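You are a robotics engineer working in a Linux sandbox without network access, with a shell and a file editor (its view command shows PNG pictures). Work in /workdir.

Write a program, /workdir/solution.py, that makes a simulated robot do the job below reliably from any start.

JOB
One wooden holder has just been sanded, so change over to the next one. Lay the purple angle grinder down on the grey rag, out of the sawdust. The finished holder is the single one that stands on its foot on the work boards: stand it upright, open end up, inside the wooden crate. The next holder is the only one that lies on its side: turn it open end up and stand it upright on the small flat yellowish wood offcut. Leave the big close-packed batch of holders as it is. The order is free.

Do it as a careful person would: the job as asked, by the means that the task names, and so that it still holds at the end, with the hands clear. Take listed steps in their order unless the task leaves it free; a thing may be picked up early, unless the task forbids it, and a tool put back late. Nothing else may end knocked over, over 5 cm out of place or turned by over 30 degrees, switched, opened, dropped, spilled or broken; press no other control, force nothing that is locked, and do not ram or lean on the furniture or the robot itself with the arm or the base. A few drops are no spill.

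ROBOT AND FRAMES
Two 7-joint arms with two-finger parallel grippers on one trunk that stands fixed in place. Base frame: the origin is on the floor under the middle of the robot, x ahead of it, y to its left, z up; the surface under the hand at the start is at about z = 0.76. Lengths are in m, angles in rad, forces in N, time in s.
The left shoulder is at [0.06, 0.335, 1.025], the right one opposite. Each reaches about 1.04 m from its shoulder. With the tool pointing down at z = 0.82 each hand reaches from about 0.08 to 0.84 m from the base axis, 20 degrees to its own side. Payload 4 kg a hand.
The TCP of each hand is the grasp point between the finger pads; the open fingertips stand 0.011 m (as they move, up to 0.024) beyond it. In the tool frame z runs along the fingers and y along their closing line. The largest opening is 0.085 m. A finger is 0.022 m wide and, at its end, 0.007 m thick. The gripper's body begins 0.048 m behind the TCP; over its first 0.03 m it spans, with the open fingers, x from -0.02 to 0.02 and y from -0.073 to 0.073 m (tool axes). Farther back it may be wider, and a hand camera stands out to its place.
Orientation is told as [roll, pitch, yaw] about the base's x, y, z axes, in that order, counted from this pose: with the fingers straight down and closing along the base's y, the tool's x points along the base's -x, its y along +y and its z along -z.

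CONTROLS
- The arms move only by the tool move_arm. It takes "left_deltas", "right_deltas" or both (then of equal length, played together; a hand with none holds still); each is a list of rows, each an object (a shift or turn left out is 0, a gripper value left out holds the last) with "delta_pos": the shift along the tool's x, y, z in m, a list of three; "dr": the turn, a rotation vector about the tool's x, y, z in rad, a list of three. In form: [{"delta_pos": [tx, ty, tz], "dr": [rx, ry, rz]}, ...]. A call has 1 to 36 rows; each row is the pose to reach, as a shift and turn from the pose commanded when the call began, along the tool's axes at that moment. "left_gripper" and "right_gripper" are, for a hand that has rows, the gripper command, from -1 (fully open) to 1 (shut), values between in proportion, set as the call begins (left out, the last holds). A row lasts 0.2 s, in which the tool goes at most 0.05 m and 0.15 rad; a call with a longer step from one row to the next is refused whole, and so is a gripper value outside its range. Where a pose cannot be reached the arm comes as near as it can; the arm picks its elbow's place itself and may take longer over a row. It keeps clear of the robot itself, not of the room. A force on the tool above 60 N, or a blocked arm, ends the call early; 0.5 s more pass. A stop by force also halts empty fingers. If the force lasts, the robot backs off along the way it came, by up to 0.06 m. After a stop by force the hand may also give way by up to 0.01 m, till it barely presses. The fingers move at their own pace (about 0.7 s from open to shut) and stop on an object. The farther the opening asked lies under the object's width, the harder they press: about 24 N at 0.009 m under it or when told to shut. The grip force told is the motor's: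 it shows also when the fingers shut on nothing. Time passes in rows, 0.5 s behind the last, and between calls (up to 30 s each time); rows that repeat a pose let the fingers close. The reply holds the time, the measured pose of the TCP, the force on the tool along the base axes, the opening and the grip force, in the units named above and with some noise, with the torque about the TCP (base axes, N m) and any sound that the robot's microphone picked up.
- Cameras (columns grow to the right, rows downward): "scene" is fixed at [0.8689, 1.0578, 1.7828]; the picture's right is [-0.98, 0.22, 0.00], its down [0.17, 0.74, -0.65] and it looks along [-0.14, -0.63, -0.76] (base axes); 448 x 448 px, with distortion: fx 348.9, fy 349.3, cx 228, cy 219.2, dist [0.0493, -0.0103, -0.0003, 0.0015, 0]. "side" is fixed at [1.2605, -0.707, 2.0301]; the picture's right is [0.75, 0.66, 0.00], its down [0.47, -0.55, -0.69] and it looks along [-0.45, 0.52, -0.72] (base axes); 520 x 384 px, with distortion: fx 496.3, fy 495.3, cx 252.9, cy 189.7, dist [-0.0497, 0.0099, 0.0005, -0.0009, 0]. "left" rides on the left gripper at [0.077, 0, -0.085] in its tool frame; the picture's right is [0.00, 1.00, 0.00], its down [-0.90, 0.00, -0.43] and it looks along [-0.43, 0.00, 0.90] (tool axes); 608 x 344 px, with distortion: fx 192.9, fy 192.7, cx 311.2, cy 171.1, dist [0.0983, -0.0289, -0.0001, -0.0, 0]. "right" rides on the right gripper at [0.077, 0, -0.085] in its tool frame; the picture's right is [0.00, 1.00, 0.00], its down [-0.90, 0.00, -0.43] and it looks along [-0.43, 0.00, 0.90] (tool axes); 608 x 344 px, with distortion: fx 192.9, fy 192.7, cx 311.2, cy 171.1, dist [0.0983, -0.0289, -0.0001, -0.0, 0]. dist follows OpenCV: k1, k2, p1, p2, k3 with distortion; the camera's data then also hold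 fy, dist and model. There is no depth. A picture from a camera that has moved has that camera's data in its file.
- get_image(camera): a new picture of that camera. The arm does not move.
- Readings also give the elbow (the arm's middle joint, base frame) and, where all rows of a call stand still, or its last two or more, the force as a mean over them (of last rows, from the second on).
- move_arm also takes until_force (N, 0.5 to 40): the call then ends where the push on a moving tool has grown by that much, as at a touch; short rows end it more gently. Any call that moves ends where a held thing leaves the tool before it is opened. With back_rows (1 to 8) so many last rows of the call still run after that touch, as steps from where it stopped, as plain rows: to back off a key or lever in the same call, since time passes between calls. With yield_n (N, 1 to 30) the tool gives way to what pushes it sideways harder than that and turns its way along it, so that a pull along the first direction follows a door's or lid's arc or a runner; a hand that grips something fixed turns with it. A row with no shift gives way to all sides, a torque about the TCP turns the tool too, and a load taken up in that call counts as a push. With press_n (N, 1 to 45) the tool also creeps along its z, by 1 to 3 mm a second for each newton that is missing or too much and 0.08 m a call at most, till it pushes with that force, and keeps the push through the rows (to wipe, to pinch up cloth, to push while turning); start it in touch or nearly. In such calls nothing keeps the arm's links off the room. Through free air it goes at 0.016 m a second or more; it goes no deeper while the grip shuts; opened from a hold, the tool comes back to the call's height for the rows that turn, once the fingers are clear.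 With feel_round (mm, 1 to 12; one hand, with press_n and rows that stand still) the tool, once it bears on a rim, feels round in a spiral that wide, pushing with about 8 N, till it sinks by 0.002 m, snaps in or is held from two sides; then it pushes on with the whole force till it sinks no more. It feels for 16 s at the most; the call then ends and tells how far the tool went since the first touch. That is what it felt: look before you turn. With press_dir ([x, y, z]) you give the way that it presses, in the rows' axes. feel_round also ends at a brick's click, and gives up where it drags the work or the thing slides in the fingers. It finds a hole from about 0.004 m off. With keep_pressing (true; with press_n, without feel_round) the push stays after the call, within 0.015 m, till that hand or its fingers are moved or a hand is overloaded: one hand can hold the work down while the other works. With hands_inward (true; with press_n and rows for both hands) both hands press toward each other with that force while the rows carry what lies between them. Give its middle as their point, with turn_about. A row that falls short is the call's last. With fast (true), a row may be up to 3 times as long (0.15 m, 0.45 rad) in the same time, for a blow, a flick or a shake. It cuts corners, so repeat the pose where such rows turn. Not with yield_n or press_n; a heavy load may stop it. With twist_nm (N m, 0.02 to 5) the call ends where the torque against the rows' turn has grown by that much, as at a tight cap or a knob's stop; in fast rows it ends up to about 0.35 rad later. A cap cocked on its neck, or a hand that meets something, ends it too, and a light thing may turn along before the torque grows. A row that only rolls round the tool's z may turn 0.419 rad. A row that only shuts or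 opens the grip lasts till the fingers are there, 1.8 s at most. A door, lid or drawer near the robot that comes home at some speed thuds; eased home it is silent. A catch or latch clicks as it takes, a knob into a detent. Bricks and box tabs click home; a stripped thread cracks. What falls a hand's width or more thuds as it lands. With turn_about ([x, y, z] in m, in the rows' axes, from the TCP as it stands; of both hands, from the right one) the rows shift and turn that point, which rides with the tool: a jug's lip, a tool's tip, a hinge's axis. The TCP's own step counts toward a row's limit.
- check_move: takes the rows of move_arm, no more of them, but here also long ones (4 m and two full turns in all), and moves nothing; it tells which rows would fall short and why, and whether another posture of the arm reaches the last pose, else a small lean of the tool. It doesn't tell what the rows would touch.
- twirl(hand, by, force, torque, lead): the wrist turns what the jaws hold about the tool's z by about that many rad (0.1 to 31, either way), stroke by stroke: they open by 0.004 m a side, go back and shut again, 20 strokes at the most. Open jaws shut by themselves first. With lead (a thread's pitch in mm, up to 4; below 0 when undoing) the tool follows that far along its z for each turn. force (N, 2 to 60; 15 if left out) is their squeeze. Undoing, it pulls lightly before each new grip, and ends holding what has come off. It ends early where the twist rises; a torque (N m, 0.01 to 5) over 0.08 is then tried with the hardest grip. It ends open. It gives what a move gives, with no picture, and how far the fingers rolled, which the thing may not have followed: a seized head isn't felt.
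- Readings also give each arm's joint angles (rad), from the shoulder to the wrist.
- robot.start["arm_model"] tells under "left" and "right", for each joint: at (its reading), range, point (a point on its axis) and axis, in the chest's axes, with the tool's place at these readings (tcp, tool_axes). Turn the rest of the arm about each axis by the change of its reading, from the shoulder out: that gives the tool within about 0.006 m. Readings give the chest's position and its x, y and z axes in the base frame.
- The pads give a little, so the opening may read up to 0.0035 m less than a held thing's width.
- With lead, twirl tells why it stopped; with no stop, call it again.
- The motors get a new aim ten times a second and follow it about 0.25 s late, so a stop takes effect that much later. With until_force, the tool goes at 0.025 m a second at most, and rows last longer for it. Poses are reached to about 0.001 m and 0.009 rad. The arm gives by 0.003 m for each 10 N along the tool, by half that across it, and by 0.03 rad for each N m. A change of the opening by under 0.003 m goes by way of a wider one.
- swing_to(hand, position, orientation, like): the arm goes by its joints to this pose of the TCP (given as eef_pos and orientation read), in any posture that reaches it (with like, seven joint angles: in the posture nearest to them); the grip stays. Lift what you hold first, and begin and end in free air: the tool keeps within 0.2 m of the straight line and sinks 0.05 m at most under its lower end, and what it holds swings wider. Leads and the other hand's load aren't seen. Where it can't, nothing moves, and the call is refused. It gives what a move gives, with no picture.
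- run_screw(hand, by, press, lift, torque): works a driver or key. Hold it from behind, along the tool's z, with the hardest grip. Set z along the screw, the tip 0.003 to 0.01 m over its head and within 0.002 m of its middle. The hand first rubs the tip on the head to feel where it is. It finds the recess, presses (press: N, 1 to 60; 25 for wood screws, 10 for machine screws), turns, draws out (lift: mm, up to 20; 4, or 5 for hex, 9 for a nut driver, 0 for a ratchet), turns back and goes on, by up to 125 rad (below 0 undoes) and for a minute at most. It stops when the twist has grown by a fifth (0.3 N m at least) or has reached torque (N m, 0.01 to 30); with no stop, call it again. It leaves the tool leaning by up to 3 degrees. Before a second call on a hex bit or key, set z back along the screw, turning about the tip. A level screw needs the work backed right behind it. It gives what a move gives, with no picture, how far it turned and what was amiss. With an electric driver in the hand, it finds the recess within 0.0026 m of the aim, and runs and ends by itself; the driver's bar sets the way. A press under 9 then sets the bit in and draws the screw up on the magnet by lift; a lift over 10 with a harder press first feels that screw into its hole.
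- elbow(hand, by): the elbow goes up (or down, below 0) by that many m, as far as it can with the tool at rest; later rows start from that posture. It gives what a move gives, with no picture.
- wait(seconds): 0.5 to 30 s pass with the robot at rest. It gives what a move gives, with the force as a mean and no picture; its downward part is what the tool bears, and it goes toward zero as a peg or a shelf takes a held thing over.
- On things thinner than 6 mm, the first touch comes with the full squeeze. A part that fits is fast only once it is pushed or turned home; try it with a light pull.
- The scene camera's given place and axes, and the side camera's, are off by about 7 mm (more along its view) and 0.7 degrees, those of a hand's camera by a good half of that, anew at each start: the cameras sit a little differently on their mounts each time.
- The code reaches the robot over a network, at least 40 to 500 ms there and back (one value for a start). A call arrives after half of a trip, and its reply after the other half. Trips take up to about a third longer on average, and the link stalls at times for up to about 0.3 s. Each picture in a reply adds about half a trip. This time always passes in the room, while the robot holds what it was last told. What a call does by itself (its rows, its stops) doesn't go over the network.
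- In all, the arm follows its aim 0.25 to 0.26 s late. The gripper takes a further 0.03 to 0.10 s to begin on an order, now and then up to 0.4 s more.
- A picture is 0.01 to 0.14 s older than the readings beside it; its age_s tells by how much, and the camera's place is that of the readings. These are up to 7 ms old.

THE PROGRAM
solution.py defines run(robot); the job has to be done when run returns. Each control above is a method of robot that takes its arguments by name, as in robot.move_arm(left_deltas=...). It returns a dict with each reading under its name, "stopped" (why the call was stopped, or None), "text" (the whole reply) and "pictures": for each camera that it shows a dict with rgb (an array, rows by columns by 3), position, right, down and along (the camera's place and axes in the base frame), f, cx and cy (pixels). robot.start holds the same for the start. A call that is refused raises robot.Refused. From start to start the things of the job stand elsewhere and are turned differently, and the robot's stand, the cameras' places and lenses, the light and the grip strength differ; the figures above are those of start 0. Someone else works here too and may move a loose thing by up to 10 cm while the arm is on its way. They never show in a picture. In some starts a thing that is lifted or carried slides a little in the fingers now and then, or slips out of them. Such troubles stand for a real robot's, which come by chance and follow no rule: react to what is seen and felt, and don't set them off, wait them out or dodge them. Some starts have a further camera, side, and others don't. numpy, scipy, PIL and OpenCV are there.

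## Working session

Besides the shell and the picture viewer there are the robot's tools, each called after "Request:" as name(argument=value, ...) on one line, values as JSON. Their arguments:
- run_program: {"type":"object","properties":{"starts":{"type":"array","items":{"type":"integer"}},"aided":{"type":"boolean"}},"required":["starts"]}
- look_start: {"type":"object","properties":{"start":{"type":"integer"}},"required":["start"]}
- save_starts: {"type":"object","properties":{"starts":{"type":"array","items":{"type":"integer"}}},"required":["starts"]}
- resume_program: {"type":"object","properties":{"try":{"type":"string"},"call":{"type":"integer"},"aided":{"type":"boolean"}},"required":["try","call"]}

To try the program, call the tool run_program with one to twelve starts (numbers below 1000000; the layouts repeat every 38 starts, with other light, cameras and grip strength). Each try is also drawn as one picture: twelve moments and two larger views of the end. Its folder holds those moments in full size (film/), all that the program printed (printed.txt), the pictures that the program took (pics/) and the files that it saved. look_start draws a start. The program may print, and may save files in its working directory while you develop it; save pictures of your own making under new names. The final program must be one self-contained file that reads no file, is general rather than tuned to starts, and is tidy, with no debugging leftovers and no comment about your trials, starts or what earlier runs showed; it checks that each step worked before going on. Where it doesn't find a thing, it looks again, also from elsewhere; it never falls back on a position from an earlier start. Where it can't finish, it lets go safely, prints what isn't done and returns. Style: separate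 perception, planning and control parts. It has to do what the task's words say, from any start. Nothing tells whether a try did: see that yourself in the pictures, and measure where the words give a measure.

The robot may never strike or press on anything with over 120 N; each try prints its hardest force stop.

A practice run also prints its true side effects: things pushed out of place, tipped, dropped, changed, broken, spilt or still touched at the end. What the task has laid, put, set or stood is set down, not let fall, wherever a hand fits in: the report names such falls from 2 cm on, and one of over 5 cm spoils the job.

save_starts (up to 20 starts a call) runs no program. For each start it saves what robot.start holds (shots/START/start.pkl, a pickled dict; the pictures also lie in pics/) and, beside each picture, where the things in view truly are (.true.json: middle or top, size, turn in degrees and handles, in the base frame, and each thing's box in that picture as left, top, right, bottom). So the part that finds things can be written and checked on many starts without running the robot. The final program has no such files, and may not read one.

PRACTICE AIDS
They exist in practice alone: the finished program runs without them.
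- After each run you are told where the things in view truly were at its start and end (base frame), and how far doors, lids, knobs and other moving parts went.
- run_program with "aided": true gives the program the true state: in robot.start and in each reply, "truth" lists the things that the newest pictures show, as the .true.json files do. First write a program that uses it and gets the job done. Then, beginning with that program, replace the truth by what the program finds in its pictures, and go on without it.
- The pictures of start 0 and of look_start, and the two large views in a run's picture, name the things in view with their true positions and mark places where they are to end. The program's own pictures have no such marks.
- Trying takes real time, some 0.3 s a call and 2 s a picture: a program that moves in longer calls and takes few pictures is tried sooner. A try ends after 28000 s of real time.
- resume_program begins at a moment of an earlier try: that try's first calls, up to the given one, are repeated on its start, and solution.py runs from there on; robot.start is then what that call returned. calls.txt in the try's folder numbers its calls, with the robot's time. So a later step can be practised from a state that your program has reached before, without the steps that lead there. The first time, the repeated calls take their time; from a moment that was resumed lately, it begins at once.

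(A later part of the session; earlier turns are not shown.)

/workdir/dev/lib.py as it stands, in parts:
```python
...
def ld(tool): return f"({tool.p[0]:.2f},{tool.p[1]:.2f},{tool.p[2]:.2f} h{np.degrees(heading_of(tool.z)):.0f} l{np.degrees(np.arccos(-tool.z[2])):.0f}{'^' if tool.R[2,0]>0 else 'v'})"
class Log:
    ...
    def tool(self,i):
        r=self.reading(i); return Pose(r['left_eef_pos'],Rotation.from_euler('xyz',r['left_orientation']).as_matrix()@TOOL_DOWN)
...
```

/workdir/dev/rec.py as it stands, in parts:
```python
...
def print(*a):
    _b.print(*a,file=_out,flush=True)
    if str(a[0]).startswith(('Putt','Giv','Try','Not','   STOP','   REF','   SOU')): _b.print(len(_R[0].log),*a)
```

```bash
cd /workdir && cat src/60_arm.py src/70_look.py
```

```text
# =============================================================================
# Control
# =============================================================================

TOOL_DOWN = np.diag([-1.0, 1.0, -1.0])
ROW_SHIFT, ROW_TURN = 0.030, 0.10
CALL_ROWS = 30
CALL_SIZE = 13          # in full-sized rows: the elbow sags as the tool moves, and is raised between calls
SWING_HEIGHT = 1.18


class Shortfall(Trouble):
    """The arm cannot follow a way in its present posture."""


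class Arm:
    """One arm with its gripper and camera, and its latest readings."""

    def __init__(self, robot, side):
        self.robot, self.side = robot, side
        self.reach = Reach(robot.start, side)
        self.home = Pose((0.45, 0.46 * self.reach.mirror, 1.20), tool_axes(0.0, deg(30)))
        self.mount = Pose()
        self._read(robot.start)

    def _read(self, reply):
        def reading(name):
            return np.array(reply[f"{self.side}_{name}"], float)

        axes = Rotation.from_euler("xyz", reading("orientation")).as_matrix() @ TOOL_DOWN
        self.pose, self.joints, self.elbow = Pose(reading("eef_pos"), axes), reading("joint angles"), reading("elbow")
        self.force = reading("mean force" if f"{self.side}_mean force" in reply else "force")
        self.width = float(reading("width"))
        self.stopped = reply.get("stopped")

    def _command(self, control, **arguments):
        try:
            self._read(control(**arguments))
        except self.robot.Refused as refusal:
            raise Shortfall(f"the robot refused: {refusal}") from refusal

    def _rows(self, poses):
        return {f"{self.side}_deltas": [{"delta_pos": self.pose.local(pose.p).tolist(),
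                                         "dr": rotvec_of(self.pose.R.T @ pose.R).tolist()} for pose in poses]}

    def _straight(self, goal):
        return self.reach.within(between(self.pose, goal, np.linspace(0, 1, 40)))

    @staticmethod
    def _calls(leg, pace):
        """The leg cut into calls, each an array of poses for rows that ease in and out."""
        spins = Rotation.from_matrix(leg.R)
        sizes = np.maximum(np.linalg.norm(np.diff(leg.p, axis=0), axis=1) / ROW_SHIFT,
                           (spins[1:] * spins[:-1].inv()).magnitude() / ROW_TURN) / pace
        progress = np.r_[0, np.cumsum(sizes + 1e-6)]
        calls = int(np.ceil(progress[-1] / min(CALL_ROWS, CALL_SIZE / pace)))
        rows = np.arange(int(np.ceil(progress[-1] / calls)) + 2)
        speeds = np.minimum(1, np.minimum(rows + 1, len(rows) - rows) / 2.5)
        for call in range(calls):
            at = np.minimum((call + np.cumsum(speeds) / speeds.sum()) / calls, 1) * progress[-1]
            yield Pose(np.transpose([np.interp(at, progress, v) for v in leg.p.T]),
                       Slerp(progress, spins)(at).as_matrix())

    def _check_stop(self):
        if self.stopped:
            raise Trouble(f"the arm was stopped: {self.stopped}")

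    def _run(self, poses, **manner):
        self._command(self.robot.move_arm, **self._rows(poses), **manner)
        self._check_stop()
        if np.linalg.norm(self.pose.p - poses[-1].p) > 0.025 or angle_between(self.pose, poses[-1]) > 0.2:
            raise Shortfall("the arm fell short")

    def move(self, goal, pace=1.0):
        for poses in self._calls(self._straight(goal), pace):
            self._run(poses)

    def shift(self, by, pace=1.0):
        self.move(self.pose.shifted(by), pace)

    def stroke(self, by, force):
        """Shifts the tool while it presses downwards with this force."""
        for poses in self._calls(self._straight(self.pose.shifted(by)), 0.2):
            self._run(poses.shifted((self.pose.p[2] - poses.p[0, 2]) * UP), press_n=force,
                      press_dir=(-self.pose.R[2]).tolist())

    def feel_towards(self, goal, force, pace=0.2):
        """Creeps to the goal; tells whether a touch of that force ended the move."""
        for poses in self._calls(self._straight(goal), pace):
            self._command(self.robot.move_arm, until_force=force, **self._rows(poses))
            if self.stopped:
                return True
        return False

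    def _check_way(self, poses):
        try:
            reply = self.robot.check_move(**self._rows(poses))
        except self.robot.Refused as refusal:
            raise Shortfall(f"the robot refused: {refusal}") from refusal
        if any("fall short" in key for key in reply):
            raise Shortfall("the arm would fall short")

    def _raise_elbow(self):
        if np.linalg.norm(self.elbow - self.reach.elbow(self.pose)) > 0.06:
            try:
                self._command(self.robot.elbow, hand=self.side, by=0.3)
            except Shortfall:
                return
            self._check_stop()

    def _follow(self, legs, pace):
        for leg in legs:
            if np.linalg.norm(leg.p - self.pose.p, axis=1).max() > 0.002 or angle_between(leg[-1], self.pose) > 0.015:
                for poses in self._calls(leg, pace):
                    self._check_way(poses)
                    self._run(poses)
                    self._raise_elbow()

    def high(self, pose):
        return self.reach.within(pose.shifted(max(SWING_HEIGHT - pose.p[2], 0) * UP), 0.03)

    def swing(self, goal):
        """Goes by its joints into the posture with the elbow up. Both ends must be high above the bench."""
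        self._command(self.robot.swing_to, hand=self.side, position=goal.p.tolist(),
                      orientation=Rotation.from_matrix(goal.R @ TOOL_DOWN).as_euler("xyz").tolist(),
                      like=self.reach.joints(goal).tolist())
        self._check_stop()

    def _unwind(self, goal, balls, boxes, pace):
        """Rises, and swings into a fresh posture above the goal; by way of home if it has to."""
        ways = [[self._straight(clear), self.reach.within(between(clear, self.high(clear), np.linspace(0, 1, 20)))]
                for clear in (self.pose, self.pose.backed(0.06))]
        self._follow(max(ways, key=lambda legs: min(0.02, *(clearance(leg, balls, boxes).min() for leg in legs))), pace)
        try:
            self.swing(self.high(goal))
        except Shortfall:
            with suppress(Shortfall):
                self._follow([self._straight(Pose(self.home.p, self.pose.R))], pace)
            self.swing(self.home)

    def travel(self, goal, balls, boxes, above, then=None, pace=1.0):
        """Goes to the goal clear of the boxes, in a posture from which the pose `then` can be reached."""
        for attempt in range(3):
            with suppress(Shortfall):
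                if attempt:
                    self._unwind(goal, balls, boxes, pace)
                self._follow(plan_route(self.reach, self.pose, self.joints, goal, balls, boxes, above), pace)
                if then is not None:
                    self._check_way(between(goal, then, (0.5, 1)))
                return
        raise Trouble("the arm cannot get there")

    def open_to(self, opening):
        """Sets the fingers; 0 shuts them on whatever is between them."""
        self._command(self.robot.move_arm, **self._rows([self.pose] * 5),
                      **{f"{self.side}_gripper": 1 - 2 * min(opening / MAX_OPENING, 1.0)})

    def sink(self, by):
        """Goes a small step down and stays there a moment, for a steady reading of the force."""
        self._command(self.robot.move_arm, **self._rows([self.pose.shifted(-by * UP)] * 4))

    def look(self, load=None):
        """A view from the hand's camera; `load` are the balls of a held thing that hides part of it."""
        picture = self.robot.get_image(camera=self.side)["pictures"][self.side]
        balls = hand_balls(self.width)
        view = View(picture, balls if load is None else np.vstack([balls, load]))
        view.pose = view.given @ self.mount
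        return view


# =============================================================================
# Looking about: the camera is taken to where the scene needs checking
# =============================================================================

# Tool places (x, y, z, heading, lean, roll; degrees) from which the left hand's camera covers the bench.
SURVEY = [(0.42, 0.50, 1.14, -40, 20, 0), (0.40, 0.65, 1.12, 40, 20, 0), (0.55, 0.85, 1.12, 20, 35, 0),
          (0.72, 0.65, 1.20, 10, 50, 0), (0.72, 0.35, 1.20, 35, 45, 0), (0.82, 0.22, 1.12, -10, 50, 0),
          (0.70, -0.02, 1.10, -5, 40, -30), (0.52, 0.18, 1.12, -50, 25, 0)]
SECOND_SURVEY = [(0.45, 0.30, 1.15, 0, 20, 0), (0.70, 0.10, 1.15, -30, 40, 0), (0.90, 0.35, 1.15, 0, 60, 0),
                 (0.85, 0.70, 1.18, 25, 60, 0), (0.62, 0.75, 1.15, 60, 35, 0), (0.48, 0.55, 1.15, 10, 20, 0)]

MODELS = {"crate": CRATE_WIRES, "offcut": OFFCUT_WIRES, "finished": HOLDER_WIRES, "next": HOLDER_WIRES,
          "grinder": GRINDER_BODY}
LEAST_SCORE = {"crate": 0.25, "offcut": 0.35, "finished": 0.27, "next": 0.27, "grinder": 0.25}


def beyond_doubt(name, sighting):
    return sighting is not None and sighting.score > 1.55 * LEAST_SCORE[name]


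def best_of(sightings):
    return max(filter(None, sightings), key=lambda sighting: sighting.score, default=None)


def trusted(name, sighting):
    if sighting is None or sighting.score < LEAST_SCORE[name]:
        raise Trouble(f"the {NAMES[name]} is not seen")
    return sighting.pose


class Lookout:
    """Keeps the scene up to date. `load` are the balls of a thing in the hand, if there is one."""

    def __init__(self, arm):
        self.arm = arm
        self.scene = None
        self.held = None

    def _views_from(self, tools, name=None, load=None):
        arm, scene, views = self.arm, self.scene, []
        boxes, above = ([], 0.0) if scene is None else (scene.boxes(self.held), search_height(scene, name))
        for tool in tools:
            with suppress(Trouble):
                arm.travel(tool, whole_hand(arm.width, load), boxes, above)
                views.append(arm.look(load))
        return views or [arm.look(load)]

    def _tour(self, places, name=None, load=None):
        return self._views_from([Pose(place[:3], tool_axes(*deg(place[3:]))) for place in places], name, load)

    def _close_views(self, scene, name, count, load=None):
        arm = self.arm
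        return self._views_from(plan_viewpoints(arm.reach, arm.joints, scene, name, count, arm.width, load), name, load)

    def survey(self):
        views = self._tour(SURVEY)
        try:
            self._first_scene(views)
        except Trouble:
            self._first_scene(views + self._tour(SECOND_SURVEY))

    def _first_scene(self, views):
        self.arm.mount, ground = calibrate(views)
        crate = trusted("crate", find_crate(views, ground))
        bench = BenchMap(views, ground, crate)
        rag = find_rag(views, ground, crate, bench)
        if rag is None:
            raise Trouble("the rag is not seen")
        holders = [trusted(name, next((sighting for sighting in find_holders(views, ground, stance, crate=crate)
                                       if not in_crate(crate, sighting.pose.p)), None))
                   for name, stance in (("finished", "standing"), ("next", "lying"))]
        self.scene = Scene(ground, crate, *holders, trusted("offcut", find_offcut(views, ground, crate=crate)),
                           trusted("grinder", find_grinder(views, ground, crate=crate)), rag, bench)

    def _find(self, name, views, near):
        scene = self.scene
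        if name == "crate":
            return find_crate(views, scene.ground, near)
        if name == "offcut":
            return find_offcut(views, scene.ground, near, scene.crate)
        if name == "grinder":
            return find_grinder(views, scene.ground, near, scene.crate)
        return self._find_holder(name, views, near)

    def _find_holder(self, name, views, near):
        """The holder that is not the other one, on the boards, in the crate, or on the offcut or the rag."""
        crate, ground = self.scene.crate, self.scene.ground
        other = self.scene.next if name == "finished" else self.scene.finished
        found = [sighting for rise, stance in itertools.product((0.0, CRATE_FLOOR, OFFCUT_HEIGHT), STANCES)
                 for sighting in find_holders(views, ground + rise, stance, near, crate, 4)
                 if gap(sighting.pose.p, other.p) > 0.05
                 and clearance(sighting.pose, HOLDER_BALLS, crate_boxes(crate)) > -0.012]
        best = best_of(found)
        if beyond_doubt(name, best) or best is None:
            return best
        leaning = best_of(fit_leaning_holder(views, sighting.pose, crate)
                          for sighting in sorted(found, key=lambda sighting: -sighting.score)[:4])
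        return leaning if leaning.score > best.score + 0.07 else best

    def locate(self, name, load=None):
        """Looks for a thing where it was last and, unless it is plain to see there, all over the bench."""
        views = self._close_views(self.scene, name, 3, load)
        sighting = self._find(name, views, getattr(self.scene, name).p)
        if not beyond_doubt(name, sighting):
            guess = self._find(name, views + self._tour(SECOND_SURVEY, name, load), None)
            if guess is not None:
                views = self._close_views(replace(self.scene, **{name: guess.pose}), name, 3, load)
                sighting = best_of([sighting, self._find(name, views, guess.pose.p)])
        setattr(self.scene, name, trusted(name, sighting))

    def confirm(self, name, load=None, views=None):
        """Whether a picture from here shows a thing where it was, to a centimetre or so; notes where exactly.

        The grinder has no sharp lines, and one picture does not better what is known of it."""
        known, crate = getattr(self.scene, name), None if name == "crate" else self.scene.crate
        sighting = MODELS[name].track(views or [self.arm.look(load)], known, crate)
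        rough = name == "grinder"
        if sighting.score < LEAST_SCORE[name] or gap(sighting.pose.p, known.p) > (0.022 if rough else 0.015):
            return False
        if not rough:
            setattr(self.scene, name, sighting.pose)
        return True

    def inspect(self, name):
        """Goes to see whether a thing is still where it was, and finds it if not."""
        if not self.confirm(name, views=self._close_views(self.scene, name, 1)):
            self.locate(name)

    def locate_rag(self):
        scene = self.scene
        grinder = balls_in(scene.grinder, GRINDER_BALLS)
        views = [view.screened(grinder) for view in self._close_views(scene, "rag", 2)]
        rag = find_rag(views, scene.ground, scene.crate, scene.bench, scene.rag.middle)
        if rag is None:
            views = self._tour(SURVEY)
            scene.bench = BenchMap(views, scene.ground, scene.crate)
            rag = find_rag(views, scene.ground, scene.crate, scene.bench)
        if rag is None:
            raise Trouble("the rag is not seen")
        scene.rag = rag
```

```bash
cd /workdir && cat src/75_handling.py src/80_job.py
```

```text
# =============================================================================
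# Handling: taking, carrying and setting down, checked by sight and touch
# =============================================================================

HOVER = 0.030           # a holder is held this high over its place for a last look
HOLDING_WIDTH = 0.045   # fingers that have come closer than this hold nothing


def squared(in_hand):
    """A holder's pose in the tool's frame once the pads have squared and centred it."""
    across = np.argmax(np.abs(in_hand.R[1, :2]))
    axis = np.cross(in_hand.R[:, across] * np.sign(in_hand.R[1, across]), (0, 1, 0))
    sine = max(np.linalg.norm(axis), 1e-9)
    straightened = Pose(R=turn(axis / sine * np.arcsin(sine))) @ in_hand
    return Pose(straightened.p * (1, 0, 1), straightened.R)


class Handler:
    """The working hand, with what it holds."""

    def __init__(self, arm, lookout):
        self.arm, self.lookout = arm, lookout
        self.in_hand = None     # the held thing's pose in the tool's frame
        self.held_look = None

    @property
    def scene(self):
        return self.lookout.scene

    @property
    def held(self):
        return self.lookout.held

    def load(self):
        if self.held is None:
            return None
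        return balls_in(self.in_hand, GRINDER_BALLS if self.held == "grinder" else HOLDER_BALLS)

    def travel(self, goal, then=None, pace=1.0):
        """A load is kept low, so that a slip does little harm; the empty hand keeps above all loose things."""
        above = self.scene.ground + (0.0 if self.held else 2 * HOLDER_HALF)
        self.arm.travel(self.arm.reach.within(goal), whole_hand(self.arm.width, self.load()),
                        self.scene.boxes(self.held), above - 0.008, then, pace)

    def tool_for(self, target):
        return target @ self.in_hand.inverse()

    def still_holds(self):
        """Whether the thing is still between the fingers; notes where it is, or was last."""
        if self.held is not None:
            setattr(self.scene, self.held, self.arm.pose @ self.in_hand)
            if self.arm.width < HOLDING_WIDTH:
                self.lookout.held = None
        return self.held is not None

    def check_hold(self):
        name = self.held
        if not self.still_holds():
            raise Trouble(f"the {NAMES[name]} has slipped out of the fingers")

    def grasp(self, name, pick):
        """Shuts the fingers on a thing, after a last look at it."""
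        arm = self.arm
        grip = getattr(self.scene, name).inverse() @ pick
        self.travel(pick.backed(APPROACH), then=pick)
        if not self.lookout.confirm(name):
            raise Trouble(f"the {NAMES[name]} is no longer where it was")
        pick = getattr(self.scene, name) @ grip
        arm.move(pick.backed(0.07), 0.5)
        if arm.feel_towards(pick, 4.0):
            raise Trouble(f"the fingers touched something on the way to the {NAMES[name]}")
        arm.open_to(0.0)
        if not HOLDING_WIDTH < arm.width < MAX_OPENING - 0.005:
            raise Trouble(f"the fingers missed the {NAMES[name]}")
        self.lookout.held, self.in_hand = name, arm.pose.inverse() @ getattr(self.scene, name)

    def release(self):
        """Opens the fingers and backs out along them."""
        self.still_holds()
        self.arm.open_to(MAX_OPENING)
        self.lookout.held = None
        self.arm.move(self.arm.pose.backed(APPROACH), 0.4)

    def let_go_safely(self):
        """Frees the hand after trouble: sets down what it holds, a holder if need be on a bare spot."""
        arm, name = self.arm, self.held
        if self.still_holds() and name != "grinder" and not over_a_rest(self.scene, name):
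            stance = "standing" if stance_of(getattr(self.scene, name)) == "standing" else "lying"
            with suppress(Trouble):
                self.put_holder(lambda reach, scene: resting_places(reach, scene, name, stance))
        if self.still_holds():
            if name == "grinder":
                self.lower_grinder()
            else:
                arm.feel_towards(arm.pose.shifted((self.scene.ground - arm.pose.p[2]) * UP), 2.5, 0.12)
            self.release()
        if arm.width < MAX_OPENING - 0.003:
            arm.open_to(MAX_OPENING)

    # ---- holders

    def look_at_held_holder(self):
        self.check_hold()
        arm = self.arm
        sighting = self.held_look.find(arm.look(), arm.pose, self.in_hand)
        if sighting.score < 0.22:
            raise Trouble("the holder's seat in the fingers is not seen")
        self.in_hand = arm.pose.inverse() @ sighting.pose

    def drag_holder(self, name, touch, target):
        """Presses on a lying holder with the shut fingers and draws it along."""
        arm = self.arm
        arm.open_to(0.0)
        self.travel(touch.backed(0.05), then=touch)
        if not arm.feel_towards(touch.backed(0.01), 3.0) and not arm.feel_towards(touch.shifted(-0.015 * UP), 3.0, 0.1):
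            raise Trouble(f"the fingers missed the {NAMES[name]}")
        arm.stroke(target.p - getattr(self.scene, name).p, 10.0)
        setattr(self.scene, name, target)
        arm.move(arm.pose.backed(APPROACH).shifted(0.02 * UP), 0.4)
        arm.open_to(MAX_OPENING)

    def slide_holder(self, target):
        """Moves the held holder just clear of the boards, turned as it is, and sets it down again."""
        arm = self.arm
        end = arm.pose.shifted(target.p - getattr(self.scene, self.held).p)
        arm.shift(0.015 * UP, 0.3)
        arm.move(end.shifted(0.015 * UP), 0.4)
        self.check_hold()
        arm.feel_towards(end.shifted(-0.015 * UP), 2.5, 0.08)
        self.release()

    def take_holder(self, name, pick):
        self.grasp(name, pick)
        self.in_hand = squared(self.in_hand)
        self.held_look = HeldHolder(self.arm.look(), self.arm.pose @ self.in_hand)
        self.arm.shift(HOVER * UP, 0.4)
        self.look_at_held_holder()
        if not firmly_seated(self.in_hand):
            raise Trouble("the holder has slid to the ends of the fingers")

    def put_holder(self, places_of, support=None):
        """Sets the held holder down at the best of the places, after a look at their support."""
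        def best_target():
            return plan_placing(self.arm.reach, self.scene, self.held, places_of(self.arm.reach, self.scene),
                                self.in_hand.inverse())

        if support is not None:
            self.look_at_support(support, self.tool_for(best_target()))
        for _ in range(3):
            target, seat = best_target(), self.in_hand
            self.travel(self.tool_for(target.shifted(HOVER * UP)), then=self.tool_for(target), pace=0.6)
            self.look_at_held_holder()
            if angle_between(seat, self.in_hand) < deg(5) and np.linalg.norm(seat.p - self.in_hand.p) < 0.008:
                break
        self.set_down(target)

    def look_at_support(self, support, tool):
        arm = self.arm
        self.travel(plan_glance(arm.reach, self.scene, support, tool, whole_hand(arm.width, self.load()),
                                self.scene.boxes(self.held)), pace=0.8)
        self.look_at_held_holder()
        if not self.lookout.confirm(support, self.load()):
            self.lookout.locate(support, self.load())
            self.look_at_held_holder()

    def set_down(self, target):
        arm, name, tool = self.arm, self.held, self.tool_for(target)
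        arm.move(tool.shifted(HOVER * UP), 0.4)
        touched = arm.feel_towards(tool.shifted(-0.018 * UP), 2.5, 0.08)
        self.check_hold()
        if not touched or arm.pose.p[2] - tool.p[2] > 0.022:
            arm.shift(HOVER * UP, 0.4)
            raise Trouble("the holder did not meet its support where it should")
        self.release()
        setattr(self.scene, name, target)

    # ---- crate

    def shift_crate(self, shift):
        """Slides the crate with the shut fingers, drawing or pushing it by its near wall; tells how far they went."""
        arm = self.arm
        tool, way = hand_at_wall(arm.reach, self.scene, shift), unit(shift)
        arm.open_to(0.0)
        self.travel(tool.shifted(0.07 * UP), then=tool)
        if not self.lookout.confirm("crate") or arm.feel_towards(tool, 4.0):
            raise Trouble("the crate is no longer where it was")
        arm.feel_towards(tool.shifted(0.03 * way), 3.5, 0.1)
        touch = arm.pose
        with suppress(Trouble):
            arm.shift(shift + (0.012 if in_crate(self.scene.crate, tool.p) else 0.002) * way, 0.2)
        went = (arm.pose.p - touch.p) * (1, 1, 0)
        arm.shift(-0.015 * way, 0.5)
        arm.shift(0.08 * UP, 0.5)
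        arm.open_to(MAX_OPENING)
        return went

    # ---- grinder

    def slide_grinder(self, target):
        """Slides it along the boards, taking a part of its weight."""
        self.arm.shift((target.p - self.scene.grinder.p) * (1, 1, 0) + 0.003 * UP, 0.3)
        self.check_hold()
        self.lower_grinder()
        self.release()

    def carry_grinder(self, target):
        arm = self.arm
        arm.shift(GRINDER_CARRY_HEIGHT * UP, 0.3)
        self.check_hold()
        arm.move(self.tool_for(target).shifted(GRINDER_CARRY_HEIGHT * UP), 0.5)
        self.check_hold()
        self.lower_grinder()
        self.release()

    def lower_grinder(self):
        """Lowers it until the hand is rid of its weight."""
        arm = self.arm
        lowest = self.scene.ground + GRINDER_LYING_HEIGHT - 0.012
        if arm.pose.p[2] > lowest + 0.035:
            arm.feel_towards(arm.pose.shifted((lowest - arm.pose.p[2]) * UP), 6.0, 0.12)
        for _ in range(40):
            if arm.force[2] > -1.5 or arm.pose.p[2] < lowest - 0.02:
                break
            arm.sink(np.clip(-arm.force[2] / 3500, 0.002, 0.004))


# =============================================================================
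# The job
# =============================================================================

ROUNDS = 3
MOVES_PER_STEP = 12


@dataclass
class Step:
    thing: str
    support: object     # what else has to be looked at again after trouble
    goal: str
    advance: object     # makes one move towards the goal
    is_done: object


class Job:
    """The steps of the change-over, each carried on until the pictures show it done."""

    def __init__(self, robot):
        self.arm, self.idle_arm = Arm(robot, "left"), Arm(robot, "right")
        self.lookout = Lookout(self.arm)
        self.hand = Handler(self.arm, self.lookout)
        self.crate_drawn = np.zeros(3)
        self.steps = [
            Step("finished", "crate", "the finished holder in the crate", self.move_finished, self.finished_in_crate),
            Step("crate", None, "the crate back in its place", self.push_crate_back, self.crate_in_place),
            Step("next", "offcut", "the next holder on the offcut", self.move_next, self.next_on_offcut),
            Step("grinder", None, "the grinder on the rag", self.move_grinder, self.grinder_on_rag)]

    @property
    def scene(self):
        return self.lookout.scene

    def move_holder(self, name, places_of, support):
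        hand, reach = self.hand, self.arm.reach
        transfer = plan_holder(reach, self.scene, name, places_of(reach, self.scene))
        if transfer.kind == "drag":
            hand.drag_holder(name, transfer.pick, transfer.target)
        elif transfer.kind == "slide":
            hand.grasp(name, transfer.pick)
            hand.slide_holder(transfer.target)
        else:
            hand.take_holder(name, transfer.pick)
            if transfer.kind == "rest":
                hand.put_holder(lambda reach, scene: Places(Pose.stack([transfer.target]), np.zeros(1)))
            else:
                hand.put_holder(places_of, support)
            if self.lookout.confirm(name):
                return
        self.lookout.locate(name)

    def move_crate(self, shift):
        before = self.scene
        went = self.hand.shift_crate(shift)
        self.lookout.scene = with_crate_at(before, before.crate.shifted(went))
        try:
            self.lookout.locate("crate")
        finally:
            self.crate_drawn += self.scene.crate.p - before.crate.p
            self.lookout.scene = with_crate_at(before, self.scene.crate)

    def move_finished(self):
        shift = plan_crate_pull(self.arm.reach, self.scene)
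        if shift.any():
            self.move_crate(shift)
        else:
            self.move_holder("finished", crate_places, "crate")

    def finished_in_crate(self):
        return upright(self.scene.finished) and in_crate(self.scene.crate, self.scene.finished.p)

    def push_crate_back(self):
        self.move_crate(-self.crate_drawn)

    def crate_in_place(self):
        return np.linalg.norm(self.crate_drawn) < 0.025

    def move_next(self):
        self.move_holder("next", offcut_places, "offcut")

    def next_on_offcut(self):
        holder = self.scene.next
        return (upright(holder) and gap(holder.p, self.scene.offcut.p) < 0.015
                and holder.p[2] - HOLDER_HALF > self.scene.ground + OFFCUT_HEIGHT / 2)

    def move_grinder(self):
        transfer = plan_grinder(self.arm.reach, self.scene)
        self.hand.grasp("grinder", transfer.pick)
        if transfer.kind == "slide":
            self.hand.slide_grinder(transfer.target)
        else:
            self.hand.carry_grinder(transfer.target)
        self.lookout.locate("grinder")
        self.lookout.locate_rag()

    def grinder_on_rag(self):
        return gap(self.scene.grinder.p, self.scene.rag.middle) < 0.045

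    def work_on(self, step):
        for _ in range(MOVES_PER_STEP):
            if step.is_done():
                return
            try:
                step.advance()
            except NoPlan as trouble:
                print(f"Putting off {step.goal}: {trouble}.")
                return self.hand.let_go_safely()
            except Trouble as trouble:
                print(f"Trying again for {step.goal}: {trouble}.")
                self.hand.let_go_safely()
                if step.support is not None:
                    self.lookout.inspect(step.support)
                self.lookout.locate(step.thing)

    def undone(self):
        return [step for step in self.steps if self.scene is None or not step.is_done()]

    def work(self):
        for arm in (self.arm, self.idle_arm):
            arm.move(arm.high(arm.pose))
        for arm in (self.idle_arm, self.arm):
            arm.swing(arm.home)
        self.lookout.survey()
        for _ in range(ROUNDS):
            for step in self.steps:
                try:
                    self.work_on(step)
                except Trouble as trouble:
                    print(f"Putting off {step.goal}: {trouble}.")
            for name in ("next", "finished"):
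                self.lookout.inspect(name)
            if not self.undone():
                return

    def run(self):
        try:
            self.work()
        except Trouble as trouble:
            print(f"Giving up: {trouble}.")
        if self.scene is not None:
            with suppress(Trouble):
                self.hand.let_go_safely()
                self.hand.travel(self.arm.home)
        for step in self.undone():
            print(f"Not done: {step.goal}.")


def run(robot):
    Job(robot).run()
```

```bash
cd /workdir && cat dev/rec.py dev/chaos.py dev/lib.py dev/paths.py dev/t_plan.py; ls runs dev
```

```text
# ---- dev tail: record calls
import pickle as _pk
class _Rec:
    def __init__(self, robot):
        self._r=robot; self.start=robot.start; self.Refused=robot.Refused; self.log=[]; self.truth=list(robot.start.get('truth') or []); self.t=0; self.last=[]
    def __getattr__(self,name):
        f=getattr(self._r,name)
        def call(**kw):
            try: r=f(**kw)
            except self._r.Refused as e:
                self.log.append((name,kw,str(e))); print('   REFUSED',name,e); raise
            self.log.append((name,kw,r)); self.t=r.get('time_s',self.t)
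            if r.get('truth'): self.truth=list(r['truth'])+self.truth; self.last=list(r['truth'])
            if r.get('stopped') and 'until_force' not in kw: print('   STOP',len(self.log),name,r['stopped'])
            if name=='check_move' and any('fall short' in k for k in r): print('   CHECK',len(self.log),r['text'][28:150].replace('\n',' '))
            for k in r:
                if 'sound' in k or 'heard' in k: print('   SOUND',len(self.log),k,r[k])
            return r
        return call
def tr(truth,name,f=lambda t:True):
    for t in truth:
        if t['name']==name and f(t): return t
def ld(tool): return f"({tool.p[0]:.3f},{tool.p[1]:.3f},{tool.p[2]:.3f} h{np.degrees(heading_of(tool.z)):.0f} l{np.degrees(np.arccos(np.clip(-tool.z[2],-1,1))):.0f}{'^' if tool.R[2,0]>0 else 'v'})"
_run=run
def run(robot):
    rec=_Rec(robot); _R[0]=rec
    try: _run(rec)
    finally: _pk.dump(dict(start=dict(robot.start),log=rec.log),open('log.pkl','wb'))
def _trace():
    import time
    def err(name,pose,rec):
        key={'finished':'rough wooden holder','next':'rough wooden holder','offcut':'wood offcut','grinder':'angle grinder','crate':'crate'}[name]
        T=[t for t in rec.last if t['name']==key]
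        if not T: return ''
        c=lambda t:np.array(t.get('centre',t.get('top')))
        t=min(T,key=lambda t:np.linalg.norm(c(t)-pose.p))
        return f" err{np.round((pose.p-c(t))*1000).astype(int).tolist()} tilt {np.degrees(np.arccos(np.clip(pose.z[2],-1,1))):.0f}/{t.get('tilt')}"
    def wrapm(cls,m,fmt):
        f=getattr(cls,m)
        def g(self,*a,**k):
            r=f(self,*a,**k); print(f'{len(_R[0].log):4d}',m,fmt(self,r,*a,**k)); return r
        setattr(cls,m,g)
    def wrapf(n,fmt):
        f=globals()[n]
        def g(*a,**k):
            r=f(*a,**k); s=fmt(r,*a,**k)
            if s is not None: print(f'{len(_R[0].log):4d}',n,s)
            return r
        globals()[n]=g
    sure=trusted
    def _sure(name,s):
        print(f'{len(_R[0].log):4d} see',name,None if s is None else f'{s.score:.2f} {s.pose.p.round(3)}'+err(name,s.pose,_R[0])); return sure(name,s)
    globals()['trusted']=_sure
    wrapm(Model,'track',lambda self,r,v,p,c=None:f"{r.score:.2f} d{np.round((r.pose.p-p.p)*1000).astype(int).tolist()}"+err({id(CRATE_WIRES):'crate',id(OFFCUT_WIRES):'offcut',id(GRINDER_BODY):'grinder'}.get(id(self),'next'),r.pose,_R[0]))
    wrapm(HeldHolder,'find',lambda self,r,v,t,h:f"{r.score:.2f} d{np.round((r.pose.p-(t@h).p)*1000).astype(int).tolist()} {np.degrees(angle_between(r.pose,t@h)):.0f}deg"+err('next',r.pose,_R[0]))
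    wrapf('plan_holder',lambda r,re,S,n,*a:f'{ld(r.pick)} skew {np.degrees(np.arccos(np.abs((r.pick.inverse()@getattr(S,n)).R[1,:2]).max().clip(0,1))):.0f} -> {r.target.p.round(3)} {r.kind}')
    wrapf('plan_grinder',lambda r,*a:f'{ld(r.pick)} -> {r.target.p.round(3)} {r.kind}')
    wrapf('plan_crate_pull',lambda r,*a:r.round(3) if r.any() else None)
    wrapf('find_rag',lambda r,*a:None if r is None else f'{r.middle.round(3)} area {cv2.contourArea(r.outline):.3f}')
    wrapm(Arm,'feel_towards',lambda self,r,g,*a:f'{r} left {np.linalg.norm(g.p-self.pose.p)*1000:.0f}mm {ld(self.pose)}')
    wrapm(Handler,'grasp',lambda self,r,n,p:f'{self.arm.width}')
    wrapm(Arm,'swing',lambda self,r,g:ld(g))
_R=[None]; _trace()
import builtins as _b
_out=open('trace.txt','w')
def print(*a):
    _b.print(*a,file=_out,flush=True)
    if str(a[0]).startswith(('Putt','Giv','Try','Not','   STOP','   REF','   SOU')): _b.print(len(_R[0].log),*a)


# ---- dev: forced drops while carrying a holder
_CH=dict(left=4,hand=None,rng=None)
_hinit=Handler.__init__
def _hi(self,*a):
    _hinit(self,*a); _CH['hand']=self; _CH['rng']=np.random.default_rng(int(abs(self.arm.joints.sum())*1e5)+SEED)
Handler.__init__=_hi
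_arun=Arm._run
def _crun(self,poses,**m):
    h=_CH['hand']
    if h and h.held in ('finished','next') and self is h.arm and _CH['left'] and np.linalg.norm(poses[-1].p-self.pose.p)>0.05 and _CH['rng'].random()<0.3:
        _CH['left']-=1; n=_CH['rng'].integers(2,len(poses)+1)
        _arun(self,poses[:n]); p=self.pose@h.in_hand
        print('Try CHAOS drop at',p.p.round(3),stance_of(p))
        self.open_to(MAX_OPENING)
        if p.p[2]-h.scene.ground<0.12: self.move(self.pose.backed(0.07))
        self.open_to(0.0); raise Trouble('chaos')
    _arun(self,poses,**m)
Arm._run=_crun
Job.grinder_on_rag=lambda self:True
SEED=1
import sys,pickle,time,glob,os
for _f in sorted(glob.glob('/workdir/src/*.py')): exec(compile(open(_f).read(),_f,'exec'))
def tr(truth,name,f=lambda t:True):
    for t in truth:
        if t['name']==name and f(t): return t
def overlay(v,items,scale=1):
    im=cv2.resize(np.ascontiguousarray(v.rgb[...,::-1]).astype(np.uint8),None,fx=scale,fy=scale,interpolation=cv2.INTER_CUBIC)
    for W,pose in items:
        P=pose.place(W.points); s=v.pose.p-P
        vis=np.maximum((W.faces@pose.R.T*s).sum(1),(W.other_faces@pose.R.T*s).sum(1))>0
        for q in (v.project(P[vis])+0.5)*scale-0.5: cv2.circle(im,(int(round(q[0])),int(round(q[1]))),0 if scale<2 else 1,(0,255,0),-1)
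    return im
def survey(f):
    D=pickle.load(open(f,'rb'))
    V=[View(s['pic'],hand_balls(0.085)) for s in D['shots'] if s['hand']=='left']
    c=f+'.cal'
    if os.path.exists(c): p,R,z=pickle.load(open(c,'rb')); M=Pose(p,R)
    else: M,z=calibrate(V); pickle.dump((M.p,M.R,z),open(c,'wb'))
    for v in V: v.pose=v.given@M
    T=D['start']['truth']+sum((s['truth'] for s in D['shots']),[])
    return V,M,z,T,D
sys.path.insert(0,'/workdir/dev')
class FakeBench:
    def __init__(s,bare,off): s.bare,s.off=bare,off
    def margin(s,p): p=np.asarray(p)[...,:2]-s.off; return np.minimum(np.minimum(p[...,0]-0.325,1.13-p[...,0]),1.05-p[...,1])
def true_scene(s):
    import summ
    T=summ.truth(s); z=0.782
    c=tr(T,'crate'); h=tr(T,'rough wooden holder',lambda t:t['tilt']<30); l=tr(T,'rough wooden holder',lambda t:t['tilt']>30); o=tr(T,'wood offcut'); g=tr(T,'angle grinder'); r=tr(T,'grey rag')
    G=Grid((-0.15,0.15),(-0.2,0.15),0.004); rag=G.points(0)[...,:2].reshape(-1,2); O=(np.array([[.725,.086],[.695,.205],[.645,.28],[.535,.275],[.511,.043]])-[.6,.189]).astype(np.float32); rag=np.array([p for p in rag if cv2.pointPolygonTest(O,tuple(p),False)>0])+r['centre'][:2]; rag=Rag(cv2.convexHull(rag.astype(np.float32)),np.array(r['centre'][:2])+[0.006,-0.005])
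    off=np.array(l['centre'][:2])-[0.635,0.82]
    bare=Grid((0.38,1.1),(0.1,0.95),0.032).points(0)[...,:2].reshape(-1,2)+off
    S=Scene(z,flat_pose(*c['top'][:2],z,deg(c['yaw'])),holder_pose('standing',*h['centre'][:2],deg(h['yaw']),z),holder_pose('lying',*l['centre'][:2],deg(110),z),flat_pose(*o['centre'][:2],z,deg(o['yaw'])),flat_pose(*g['centre'],deg(-4)),rag,FakeBench(bare,off))
    return S,pickle.load(open(f'/workdir/shots/{s}/start.pkl','rb'))
def ld(tool): return f"({tool.p[0]:.2f},{tool.p[1]:.2f},{tool.p[2]:.2f} h{np.degrees(heading_of(tool.z)):.0f} l{np.degrees(np.arccos(-tool.z[2])):.0f}{'^' if tool.R[2,0]>0 else 'v'})"
class Log:
    def __init__(self,run):
        f=f'/workdir/runs/{run}/log.pkl'; D=pickle.load(open(f,'rb')); self.start=D['start']; self.log=D['log']; self.run=run
        self.pics=[i for i,(n,k,r) in enumerate(self.log,1) if n=='get_image']
        c=f+'.cal'
        if os.path.exists(c): p,R,self.z=pickle.load(open(c,'rb')); self.M=Pose(p,R)
        else:
            self.M=Pose(); self.M,self.z=calibrate([self.view(i) for i in self.pics[:8]]); pickle.dump((self.M.p,self.M.R,self.z),open(c,'wb'))
    def reading(self,i):
        for n,k,r in self.log[:i][::-1]:
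            if isinstance(r,dict) and 'left_eef_pos' in r: return r
    def tool(self,i):
        r=self.reading(i); return Pose(r['left_eef_pos'],Rotation.from_euler('xyz',r['left_orientation']).as_matrix()@TOOL_DOWN)
    def picture(self,i): return self.log[i-1][2]['pictures']['left']
    def view(self,i,**k):
        v=View(self.picture(i),hand_balls(self.reading(i)['left_width']),**k); v.pose=v.given@self.M; return v
    def truth(self,i): return self.log[i-1][2].get('truth') or []
def sheet(ims,cols,f='/workdir/pics/sheet.png'):
    ims=list(ims)
    while len(ims)%cols: ims.append(ims[0]*0)
    cv2.imwrite(f,np.vstack([np.hstack(ims[i:i+cols]) for i in range(0,len(ims),cols)]))
import sys; sys.path.insert(0,'/workdir/dev')
from lib import *
for run in sys.argv[1:]:
    L=Log(run); seg=[]; prev=None
    for i,(n,k,r) in enumerate(L.log,1):
        if not isinstance(r,dict) or 'left_eef_pos' not in r or n=='check_move': continue
        t=L.tool(i); held=0.045<r['left_width']<0.08
        if held:
            if n=='move_arm' and prev is not None:
                P=[prev.p]+[prev.place([d['delta_pos']])[0] for d in k['left_deltas']]
                seg.append((i,t,np.linalg.norm(np.diff(P,axis=0),axis=1).sum() if not r.get('stopped') else np.linalg.norm(t.p-prev.p),r['time_s'],r['left_joint angles']))
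        elif seg:
            print(run,seg[0][0],f'len {sum(s[2] for s in seg):.2f} t {seg[-1][3]-seg[0][3]:.0f}',' '.join(ld(s[1]) for s in seg if s[2]>0.06)); seg=[]
        prev=t
exec(open('/workdir/dev/lib.py').read())
os.chdir('/workdir')
def tryit(f):
    try: return f()
    except Trouble as e: return e
for s in map(int,sys.argv[1:]):
    S,st=true_scene(s); R=Reach(st,'left'); t=time.time(); out=[str(s)]
    sh=tryit(lambda:plan_crate_pull(R,S))
    if isinstance(sh,Trouble):
        sh=tryit(lambda:plan_crate_pull(R,replace(S,next=offcut_places(R,S).poses[6]))); out.append('NEXT FIRST')
    out.append(str(sh) if isinstance(sh,Trouble) else f'pull {np.linalg.norm(sh):.2f} {time.time()-t:.0f}s')
    for name,pl in (('finished',crate_places),('next',offcut_places)):
        if name=='finished' and isinstance(sh,Trouble): continue
        S1=replace(S,crate=S.crate.shifted(sh)) if name=='finished' else S
        for k in range(4):
            p=tryit(lambda:plan_holder(R,S1,name,pl(R,S1)))
            if isinstance(p,Trouble): out.append(str(p)); break
            g=getattr(S1,name).inverse()@p.pick
            out.append(f'{name[0]} {p.kind} {ld(p.pick)} s{np.degrees(np.arccos(np.abs(g.inverse().R[1,:2]).max().clip(0,1))):.0f}')
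            S1=replace(S1,**{name:p.target})
            if p.kind=='place': break
    S1=S
    for k in range(4):
        p=tryit(lambda:plan_grinder(R,S1))
        if isinstance(p,Trouble): out.append(str(p)); break
        out.append(f'g {ld(p.pick)}>{p.target.p[:2].round(3)} {np.degrees(p.target.yaw):.0f}'); S1=replace(S1,grinder=p.target)
        if p.kind=='place': break
    print(' | '.join(out),f'{time.time()-t:.0f}s',flush=True)
dev:
calls.py
cam.py
chaos.py
collect.py
exp1.py
exp_drag.py
lib.py
m.png
m2.png
meas.py
paths.py
pp.py
rec.py
sheet.py
summ.py
summ2.py
t_cal.py
t_col.py
t_find.py
t_find2.py
t_gr.py
t_gr2.py
t_held.py
t_held2.py
t_held3.py
t_held4.py
t_held5.py
t_ik.py
t_off.py
t_plan.py
t_rag.py
t_ragm.py
t_ragv.py
t_wall.py

runs:
003_start0
004_start0
004_start11
004_start13
004_start2
004_start4
004_start5
005_start0
006_start0
007_start0
008_start0
009_start14
010_start1
011_start0
011_start2
012_start2
012_start22
012_start4
012_start5
013_start0
014_start0
014_start4
014_start9
```

```bash
cd /workdir && python3 dev/paths.py 012_start2 012_start5 012_start22 012_start4 011_start0 2>&1 | cut -c1-420
```

```text
012_start2 79 len 0.87 t 29 (0.76,0.23,1.06 h-32 l40^) (0.80,0.58,1.18 h18 l40^) (0.90,0.60,0.93 h18 l39^)
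012_start2 137 len 0.21 t 10 (0.58,0.67,0.86 h90 l33^)
012_start2 158 len 0.56 t 31 (0.45,0.60,0.95 h105 l25^) (0.46,0.58,1.00 h105 l25^) (0.42,0.71,0.98 h105 l80^) (0.40,0.77,0.90 h105 l81^)
012_start2 193 len 0.21 t 6 (0.53,-0.01,0.82 h-3 l15^)
012_start2 238 len 0.34 t 17 (0.58,-0.02,0.89 h-1 l15^) (0.62,0.17,0.90 h50 l15^) (0.63,0.17,0.83 h49 l15^)
012_start5 47 len 0.73 t 16 (0.85,0.30,1.14 h40 l45^) (0.67,0.45,1.17 h12 l43^) (0.49,0.60,1.20 h-16 l42^)
012_start5 84 len 0.24 t 6 (0.71,0.57,1.08 h57 l17^)
012_start5 115 len 0.89 t 25 (0.68,0.57,1.08 h52 l17^) (0.58,0.74,1.08 h41 l17^) (0.48,0.92,1.08 h30 l17^) (0.49,0.91,0.86 h31 l17^)
012_start5 148 len 1.78 t 80 (0.41,0.86,1.04 h33 l47v) (0.48,0.81,1.08 h14 l48v) (0.53,0.73,1.12 h-4 l47v) (0.55,0.65,1.16 h-21 l44^) (0.54,0.58,1.19 h-39 l40^) (0.67,0.55,0.93 h-17 l44^) (0.69,0.51,1.12 h-39 l43^) (0.80,0.21,1.13 h15 l43^) (0.79,0.21,0.90 h15 l43^)
012_start5 213 len 0.85 t 19 (0.78,0.22,1.09 h15 l20^) (0.66,0.54,1.17 h-3 l20^) (0.66,0.54,0.92 h20 l20^)
012_start5 244 len 0.15 t 7 (0.52,0.85,0.85 h85 l14^)
012_start5 278 len 0.13 t 18 (0.46,0.85,0.85 h156 l3^)
012_start5 303 len 0.08 t 15 
012_start5 335 len 0.47 t 25 (0.32,0.69,0.90 h-63 l15v) (0.23,0.62,0.95 h-71 l46v) (0.37,0.65,0.96 h-26 l64v)
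012_start5 375 len 0.20 t 7 (0.53,-0.01,0.82 h-5 l15^)
012_start5 415 len 0.34 t 17 (0.59,-0.02,0.90 h-3 l20^) (0.62,0.17,0.90 h48 l20^) (0.62,0.17,0.82 h48 l20^)
012_start22 48 len 0.15 t 5 (0.91,0.23,1.03 h-33 l40^)
012_start22 82 len 0.13 t 7 (0.58,0.82,0.85 h67 l18^)
012_start22 112 len 0.23 t 17 (0.58,0.66,0.85 h45 l13^)
012_start22 134 len 0.93 t 26 (0.42,0.57,0.94 h87 l25^) (0.65,0.59,0.89 h34 l52^) (0.43,0.75,0.91 h94 l80^)
012_start22 174 len 0.25 t 9 (0.53,-0.01,0.82 h-2 l20^)
012_start22 225 len 0.33 t 18 (0.59,-0.02,0.89 h-3 l20^) (0.66,0.14,0.89 h-60 l20^) (0.66,0.14,0.82 h-59 l20^)
012_start22 352 len 0.09 t 6 
012_start22 393 len 0.03 t 2 
012_start22 432 len 0.86 t 26 (0.78,0.25,1.02 h-67 l23^) (0.64,0.43,1.01 h-64 l23^) (0.50,0.60,1.02 h-60 l23^) (0.50,0.61,0.85 h-60 l23^)
012_start22 464 len 0.62 t 16 (0.57,0.49,1.13 h122 l47v) (0.68,0.49,1.12 h78 l33v) (0.79,0.47,1.17 h32 l41^)
012_start4 78 len 0.90 t 21 (0.80,0.21,1.11 h37 l35^) (0.72,0.50,1.18 h13 l35^) (0.89,0.54,1.02 h14 l35^) (0.89,0.54,0.93 h14 l34^)
012_start4 298 len 0.13 t 7 (0.59,0.86,0.85 h78 l26^)
012_start4 330 len 0.24 t 12 (0.42,0.83,0.86 h90 l23^)
012_start4 350 len 1.42 t 48 (0.43,0.86,0.90 h-91 l7v) (0.49,0.67,0.91 h75 l10^) (0.55,0.48,0.91 h74 l25^) (0.71,0.29,0.91 h-4 l41^) (0.68,0.51,0.91 h49 l63^) (0.46,0.59,0.93 h95 l80^) (0.45,0.65,0.89 h96 l80^)
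012_start4 396 len 0.25 t 8 (0.53,0.01,0.82 h-6 l19^)
012_start4 441 len 0.37 t 17 (0.59,0.00,0.89 h-4 l20^) (0.66,0.21,0.89 h47 l20^) (0.66,0.21,0.82 h48 l20^)
011_start0 35 len 0.18 t 15 (0.90,0.19,0.91 h-45 l60^)
011_start0 60 len 0.94 t 32 (0.84,0.18,1.14 h-45 l40^) (0.80,0.60,1.13 h20 l40^) (0.90,0.63,0.93 h19 l39^)
011_start0 94 len 0.38 t 21 (0.64,0.80,0.95 h105 l23^) (0.53,0.74,0.94 h105 l23^) (0.52,0.74,0.85 h106 l23^)
011_start0 125 len 1.84 t 72 (0.52,0.77,0.95 h-75 l7v) (0.49,0.37,0.95 h69 l81^) (0.50,0.42,0.91 h69 l80^) (0.45,0.27,0.93 h71 l30^) (0.39,0.40,0.90 h-169 l12v) (0.40,0.55,0.93 h-49 l30^) (0.35,0.60,0.95 h-49 l45^) (0.28,0.47,0.89 h-122 l41v) (0.24,0.48,0.88 h173 l52v) (0.34,0.49,0.91 h117 l67^) (0.48,0.37,0.95 h69 l80^) (0.50,0.42,0.89 h69 l80^)
011_start0 185 len 0.25 t 11 (0.61,-0.03,0.82 h-6 l15^) (0.49,-0.04,0.82 h-6 l15^)
011_start0 216 len 0.36 t 18 (0.56,-0.05,0.89 h-8 l15^) (0.62,0.16,0.89 h-7 l14^)
```

View /workdir/start0/pics/000_side.png

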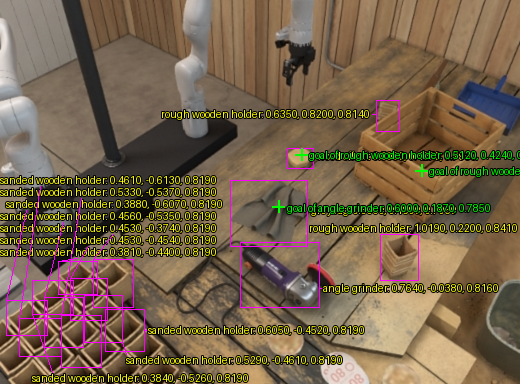

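```bash
cd /workdir && awk '$1>=335 && $1<=385' runs/012_start4/trace.txt; python3 - <<'E'
import sys; sys.path.insert(0,'/workdir/dev')
from lib import *
L=Log('012_start4')
for i in range(350,380):
    n,k,r=L.log[i-1]
    if n!='check_move' and 'left_eef_pos' in r: print(i,n,ld(L.tool(i)),np.round(r['left_joint angles'],1))
    elif n=='get_image': print(i,n)
E
```

```text
 338 find 0.50 d[0, 0, 1] 1deg err[0, 0, 1] tilt 86/87
 340 feel_towards True left 12mm (0.424,0.827,0.826 h90 l22^)
 343 track 0.48 d[1, 0, 0] err[1, 0, 1] tilt 87/87
 343 plan_holder (0.425,0.852,0.815 h-91 l7v) skew 0 -> [0.449 0.652 0.864] place
 347 track 0.48 d[0, 0, 0] err[1, 0, 1] tilt 87/87
 349 feel_towards False left 1mm (0.425,0.852,0.815 h-92 l7v)
 350 grasp 0.0698
 353 find 0.57 d[0, -2, -1] 1deg err[0, -2, 0] tilt 88/87
 360 find 0.44 d[0, 1, 2] 1deg err[-1, -1, 1] tilt 55/55
 361 track 0.72 d[1, -1, 0] err[0, -6, -10] tilt 0/0
 375 find 0.41 d[0, 1, 0] 0deg err[0, -1, 0] tilt 0/1
 377 feel_towards True left 11mm (0.450,0.648,0.864 h95 l80^)
 380 track 0.44 d[0, -1, 0] err[1, -2, 1] tilt 0/0
 380 plan_grinder (0.774,0.014,0.817 h-7 l20^) -> [0.569 0.01  0.817] slide
350 move_arm (0.43,0.85,0.82 h-91 l7v) [-1.   1.1  0.   0.8 -0.1  1.3 -0.5]
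351 get_image
352 move_arm (0.42,0.85,0.85 h-90 l7v) [-1.   1.   0.   0.8 -0.1  1.4 -0.5]
353 get_image
355 move_arm (0.43,0.86,0.90 h-91 l7v) [-1.   1.   0.   0.6 -0.1  1.6 -0.6]
357 move_arm (0.49,0.67,0.91 h75 l10^) [-0.6  0.6  0.1  1.5  0.1  0.9 -0.9]
359 move_arm (0.55,0.48,0.91 h74 l25^) [ 0.1  0.5  0.2  1.8  0.4  0.8 -1.5]
360 get_image
361 get_image
363 move_arm (0.54,0.45,0.96 h74 l25^) [ 0.2  0.4  0.2  1.7  0.4  0.9 -1.5]
365 move_arm (0.71,0.29,0.91 h-4 l41^) [ 0.   0.6 -0.   1.8  0.1  0.  -1.3]
367 move_arm (0.68,0.51,0.91 h49 l63^) [ 0.7  1.1  1.1  1.9 -0.5 -0.1 -1.3]
368 elbow (0.68,0.51,0.91 h49 l64^) [ 0.2  0.8  0.2  1.9 -1.2 -0.7 -0.2]
370 move_arm (0.46,0.59,0.93 h95 l80^) [ 0.3  0.9  0.3  1.9 -1.9 -1.3  0.4]
371 elbow (0.46,0.59,0.93 h95 l80^) [ 0.2  0.9  0.1  1.9 -1.8 -1.4  0.3]
373 move_arm (0.45,0.65,0.89 h96 l80^) [ 0.1  1.   0.2  1.9 -1.7 -1.3  0.2]
375 get_image
376 move_arm (0.45,0.65,0.89 h95 l80^) [ 0.1  1.   0.2  1.9 -1.7 -1.3  0.2]
377 move_arm (0.45,0.65,0.86 h95 l80^) [ 0.1  1.1  0.2  1.9 -1.7 -1.3  0.2]
378 move_arm (0.45,0.65,0.86 h95 l80^) [ 0.1  1.1  0.2  1.9 -1.7 -1.3  0.2]
379 move_arm (0.46,0.56,0.88 h95 l80^) [ 0.2  1.   0.1  1.9 -1.9 -1.4  0.2]
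```

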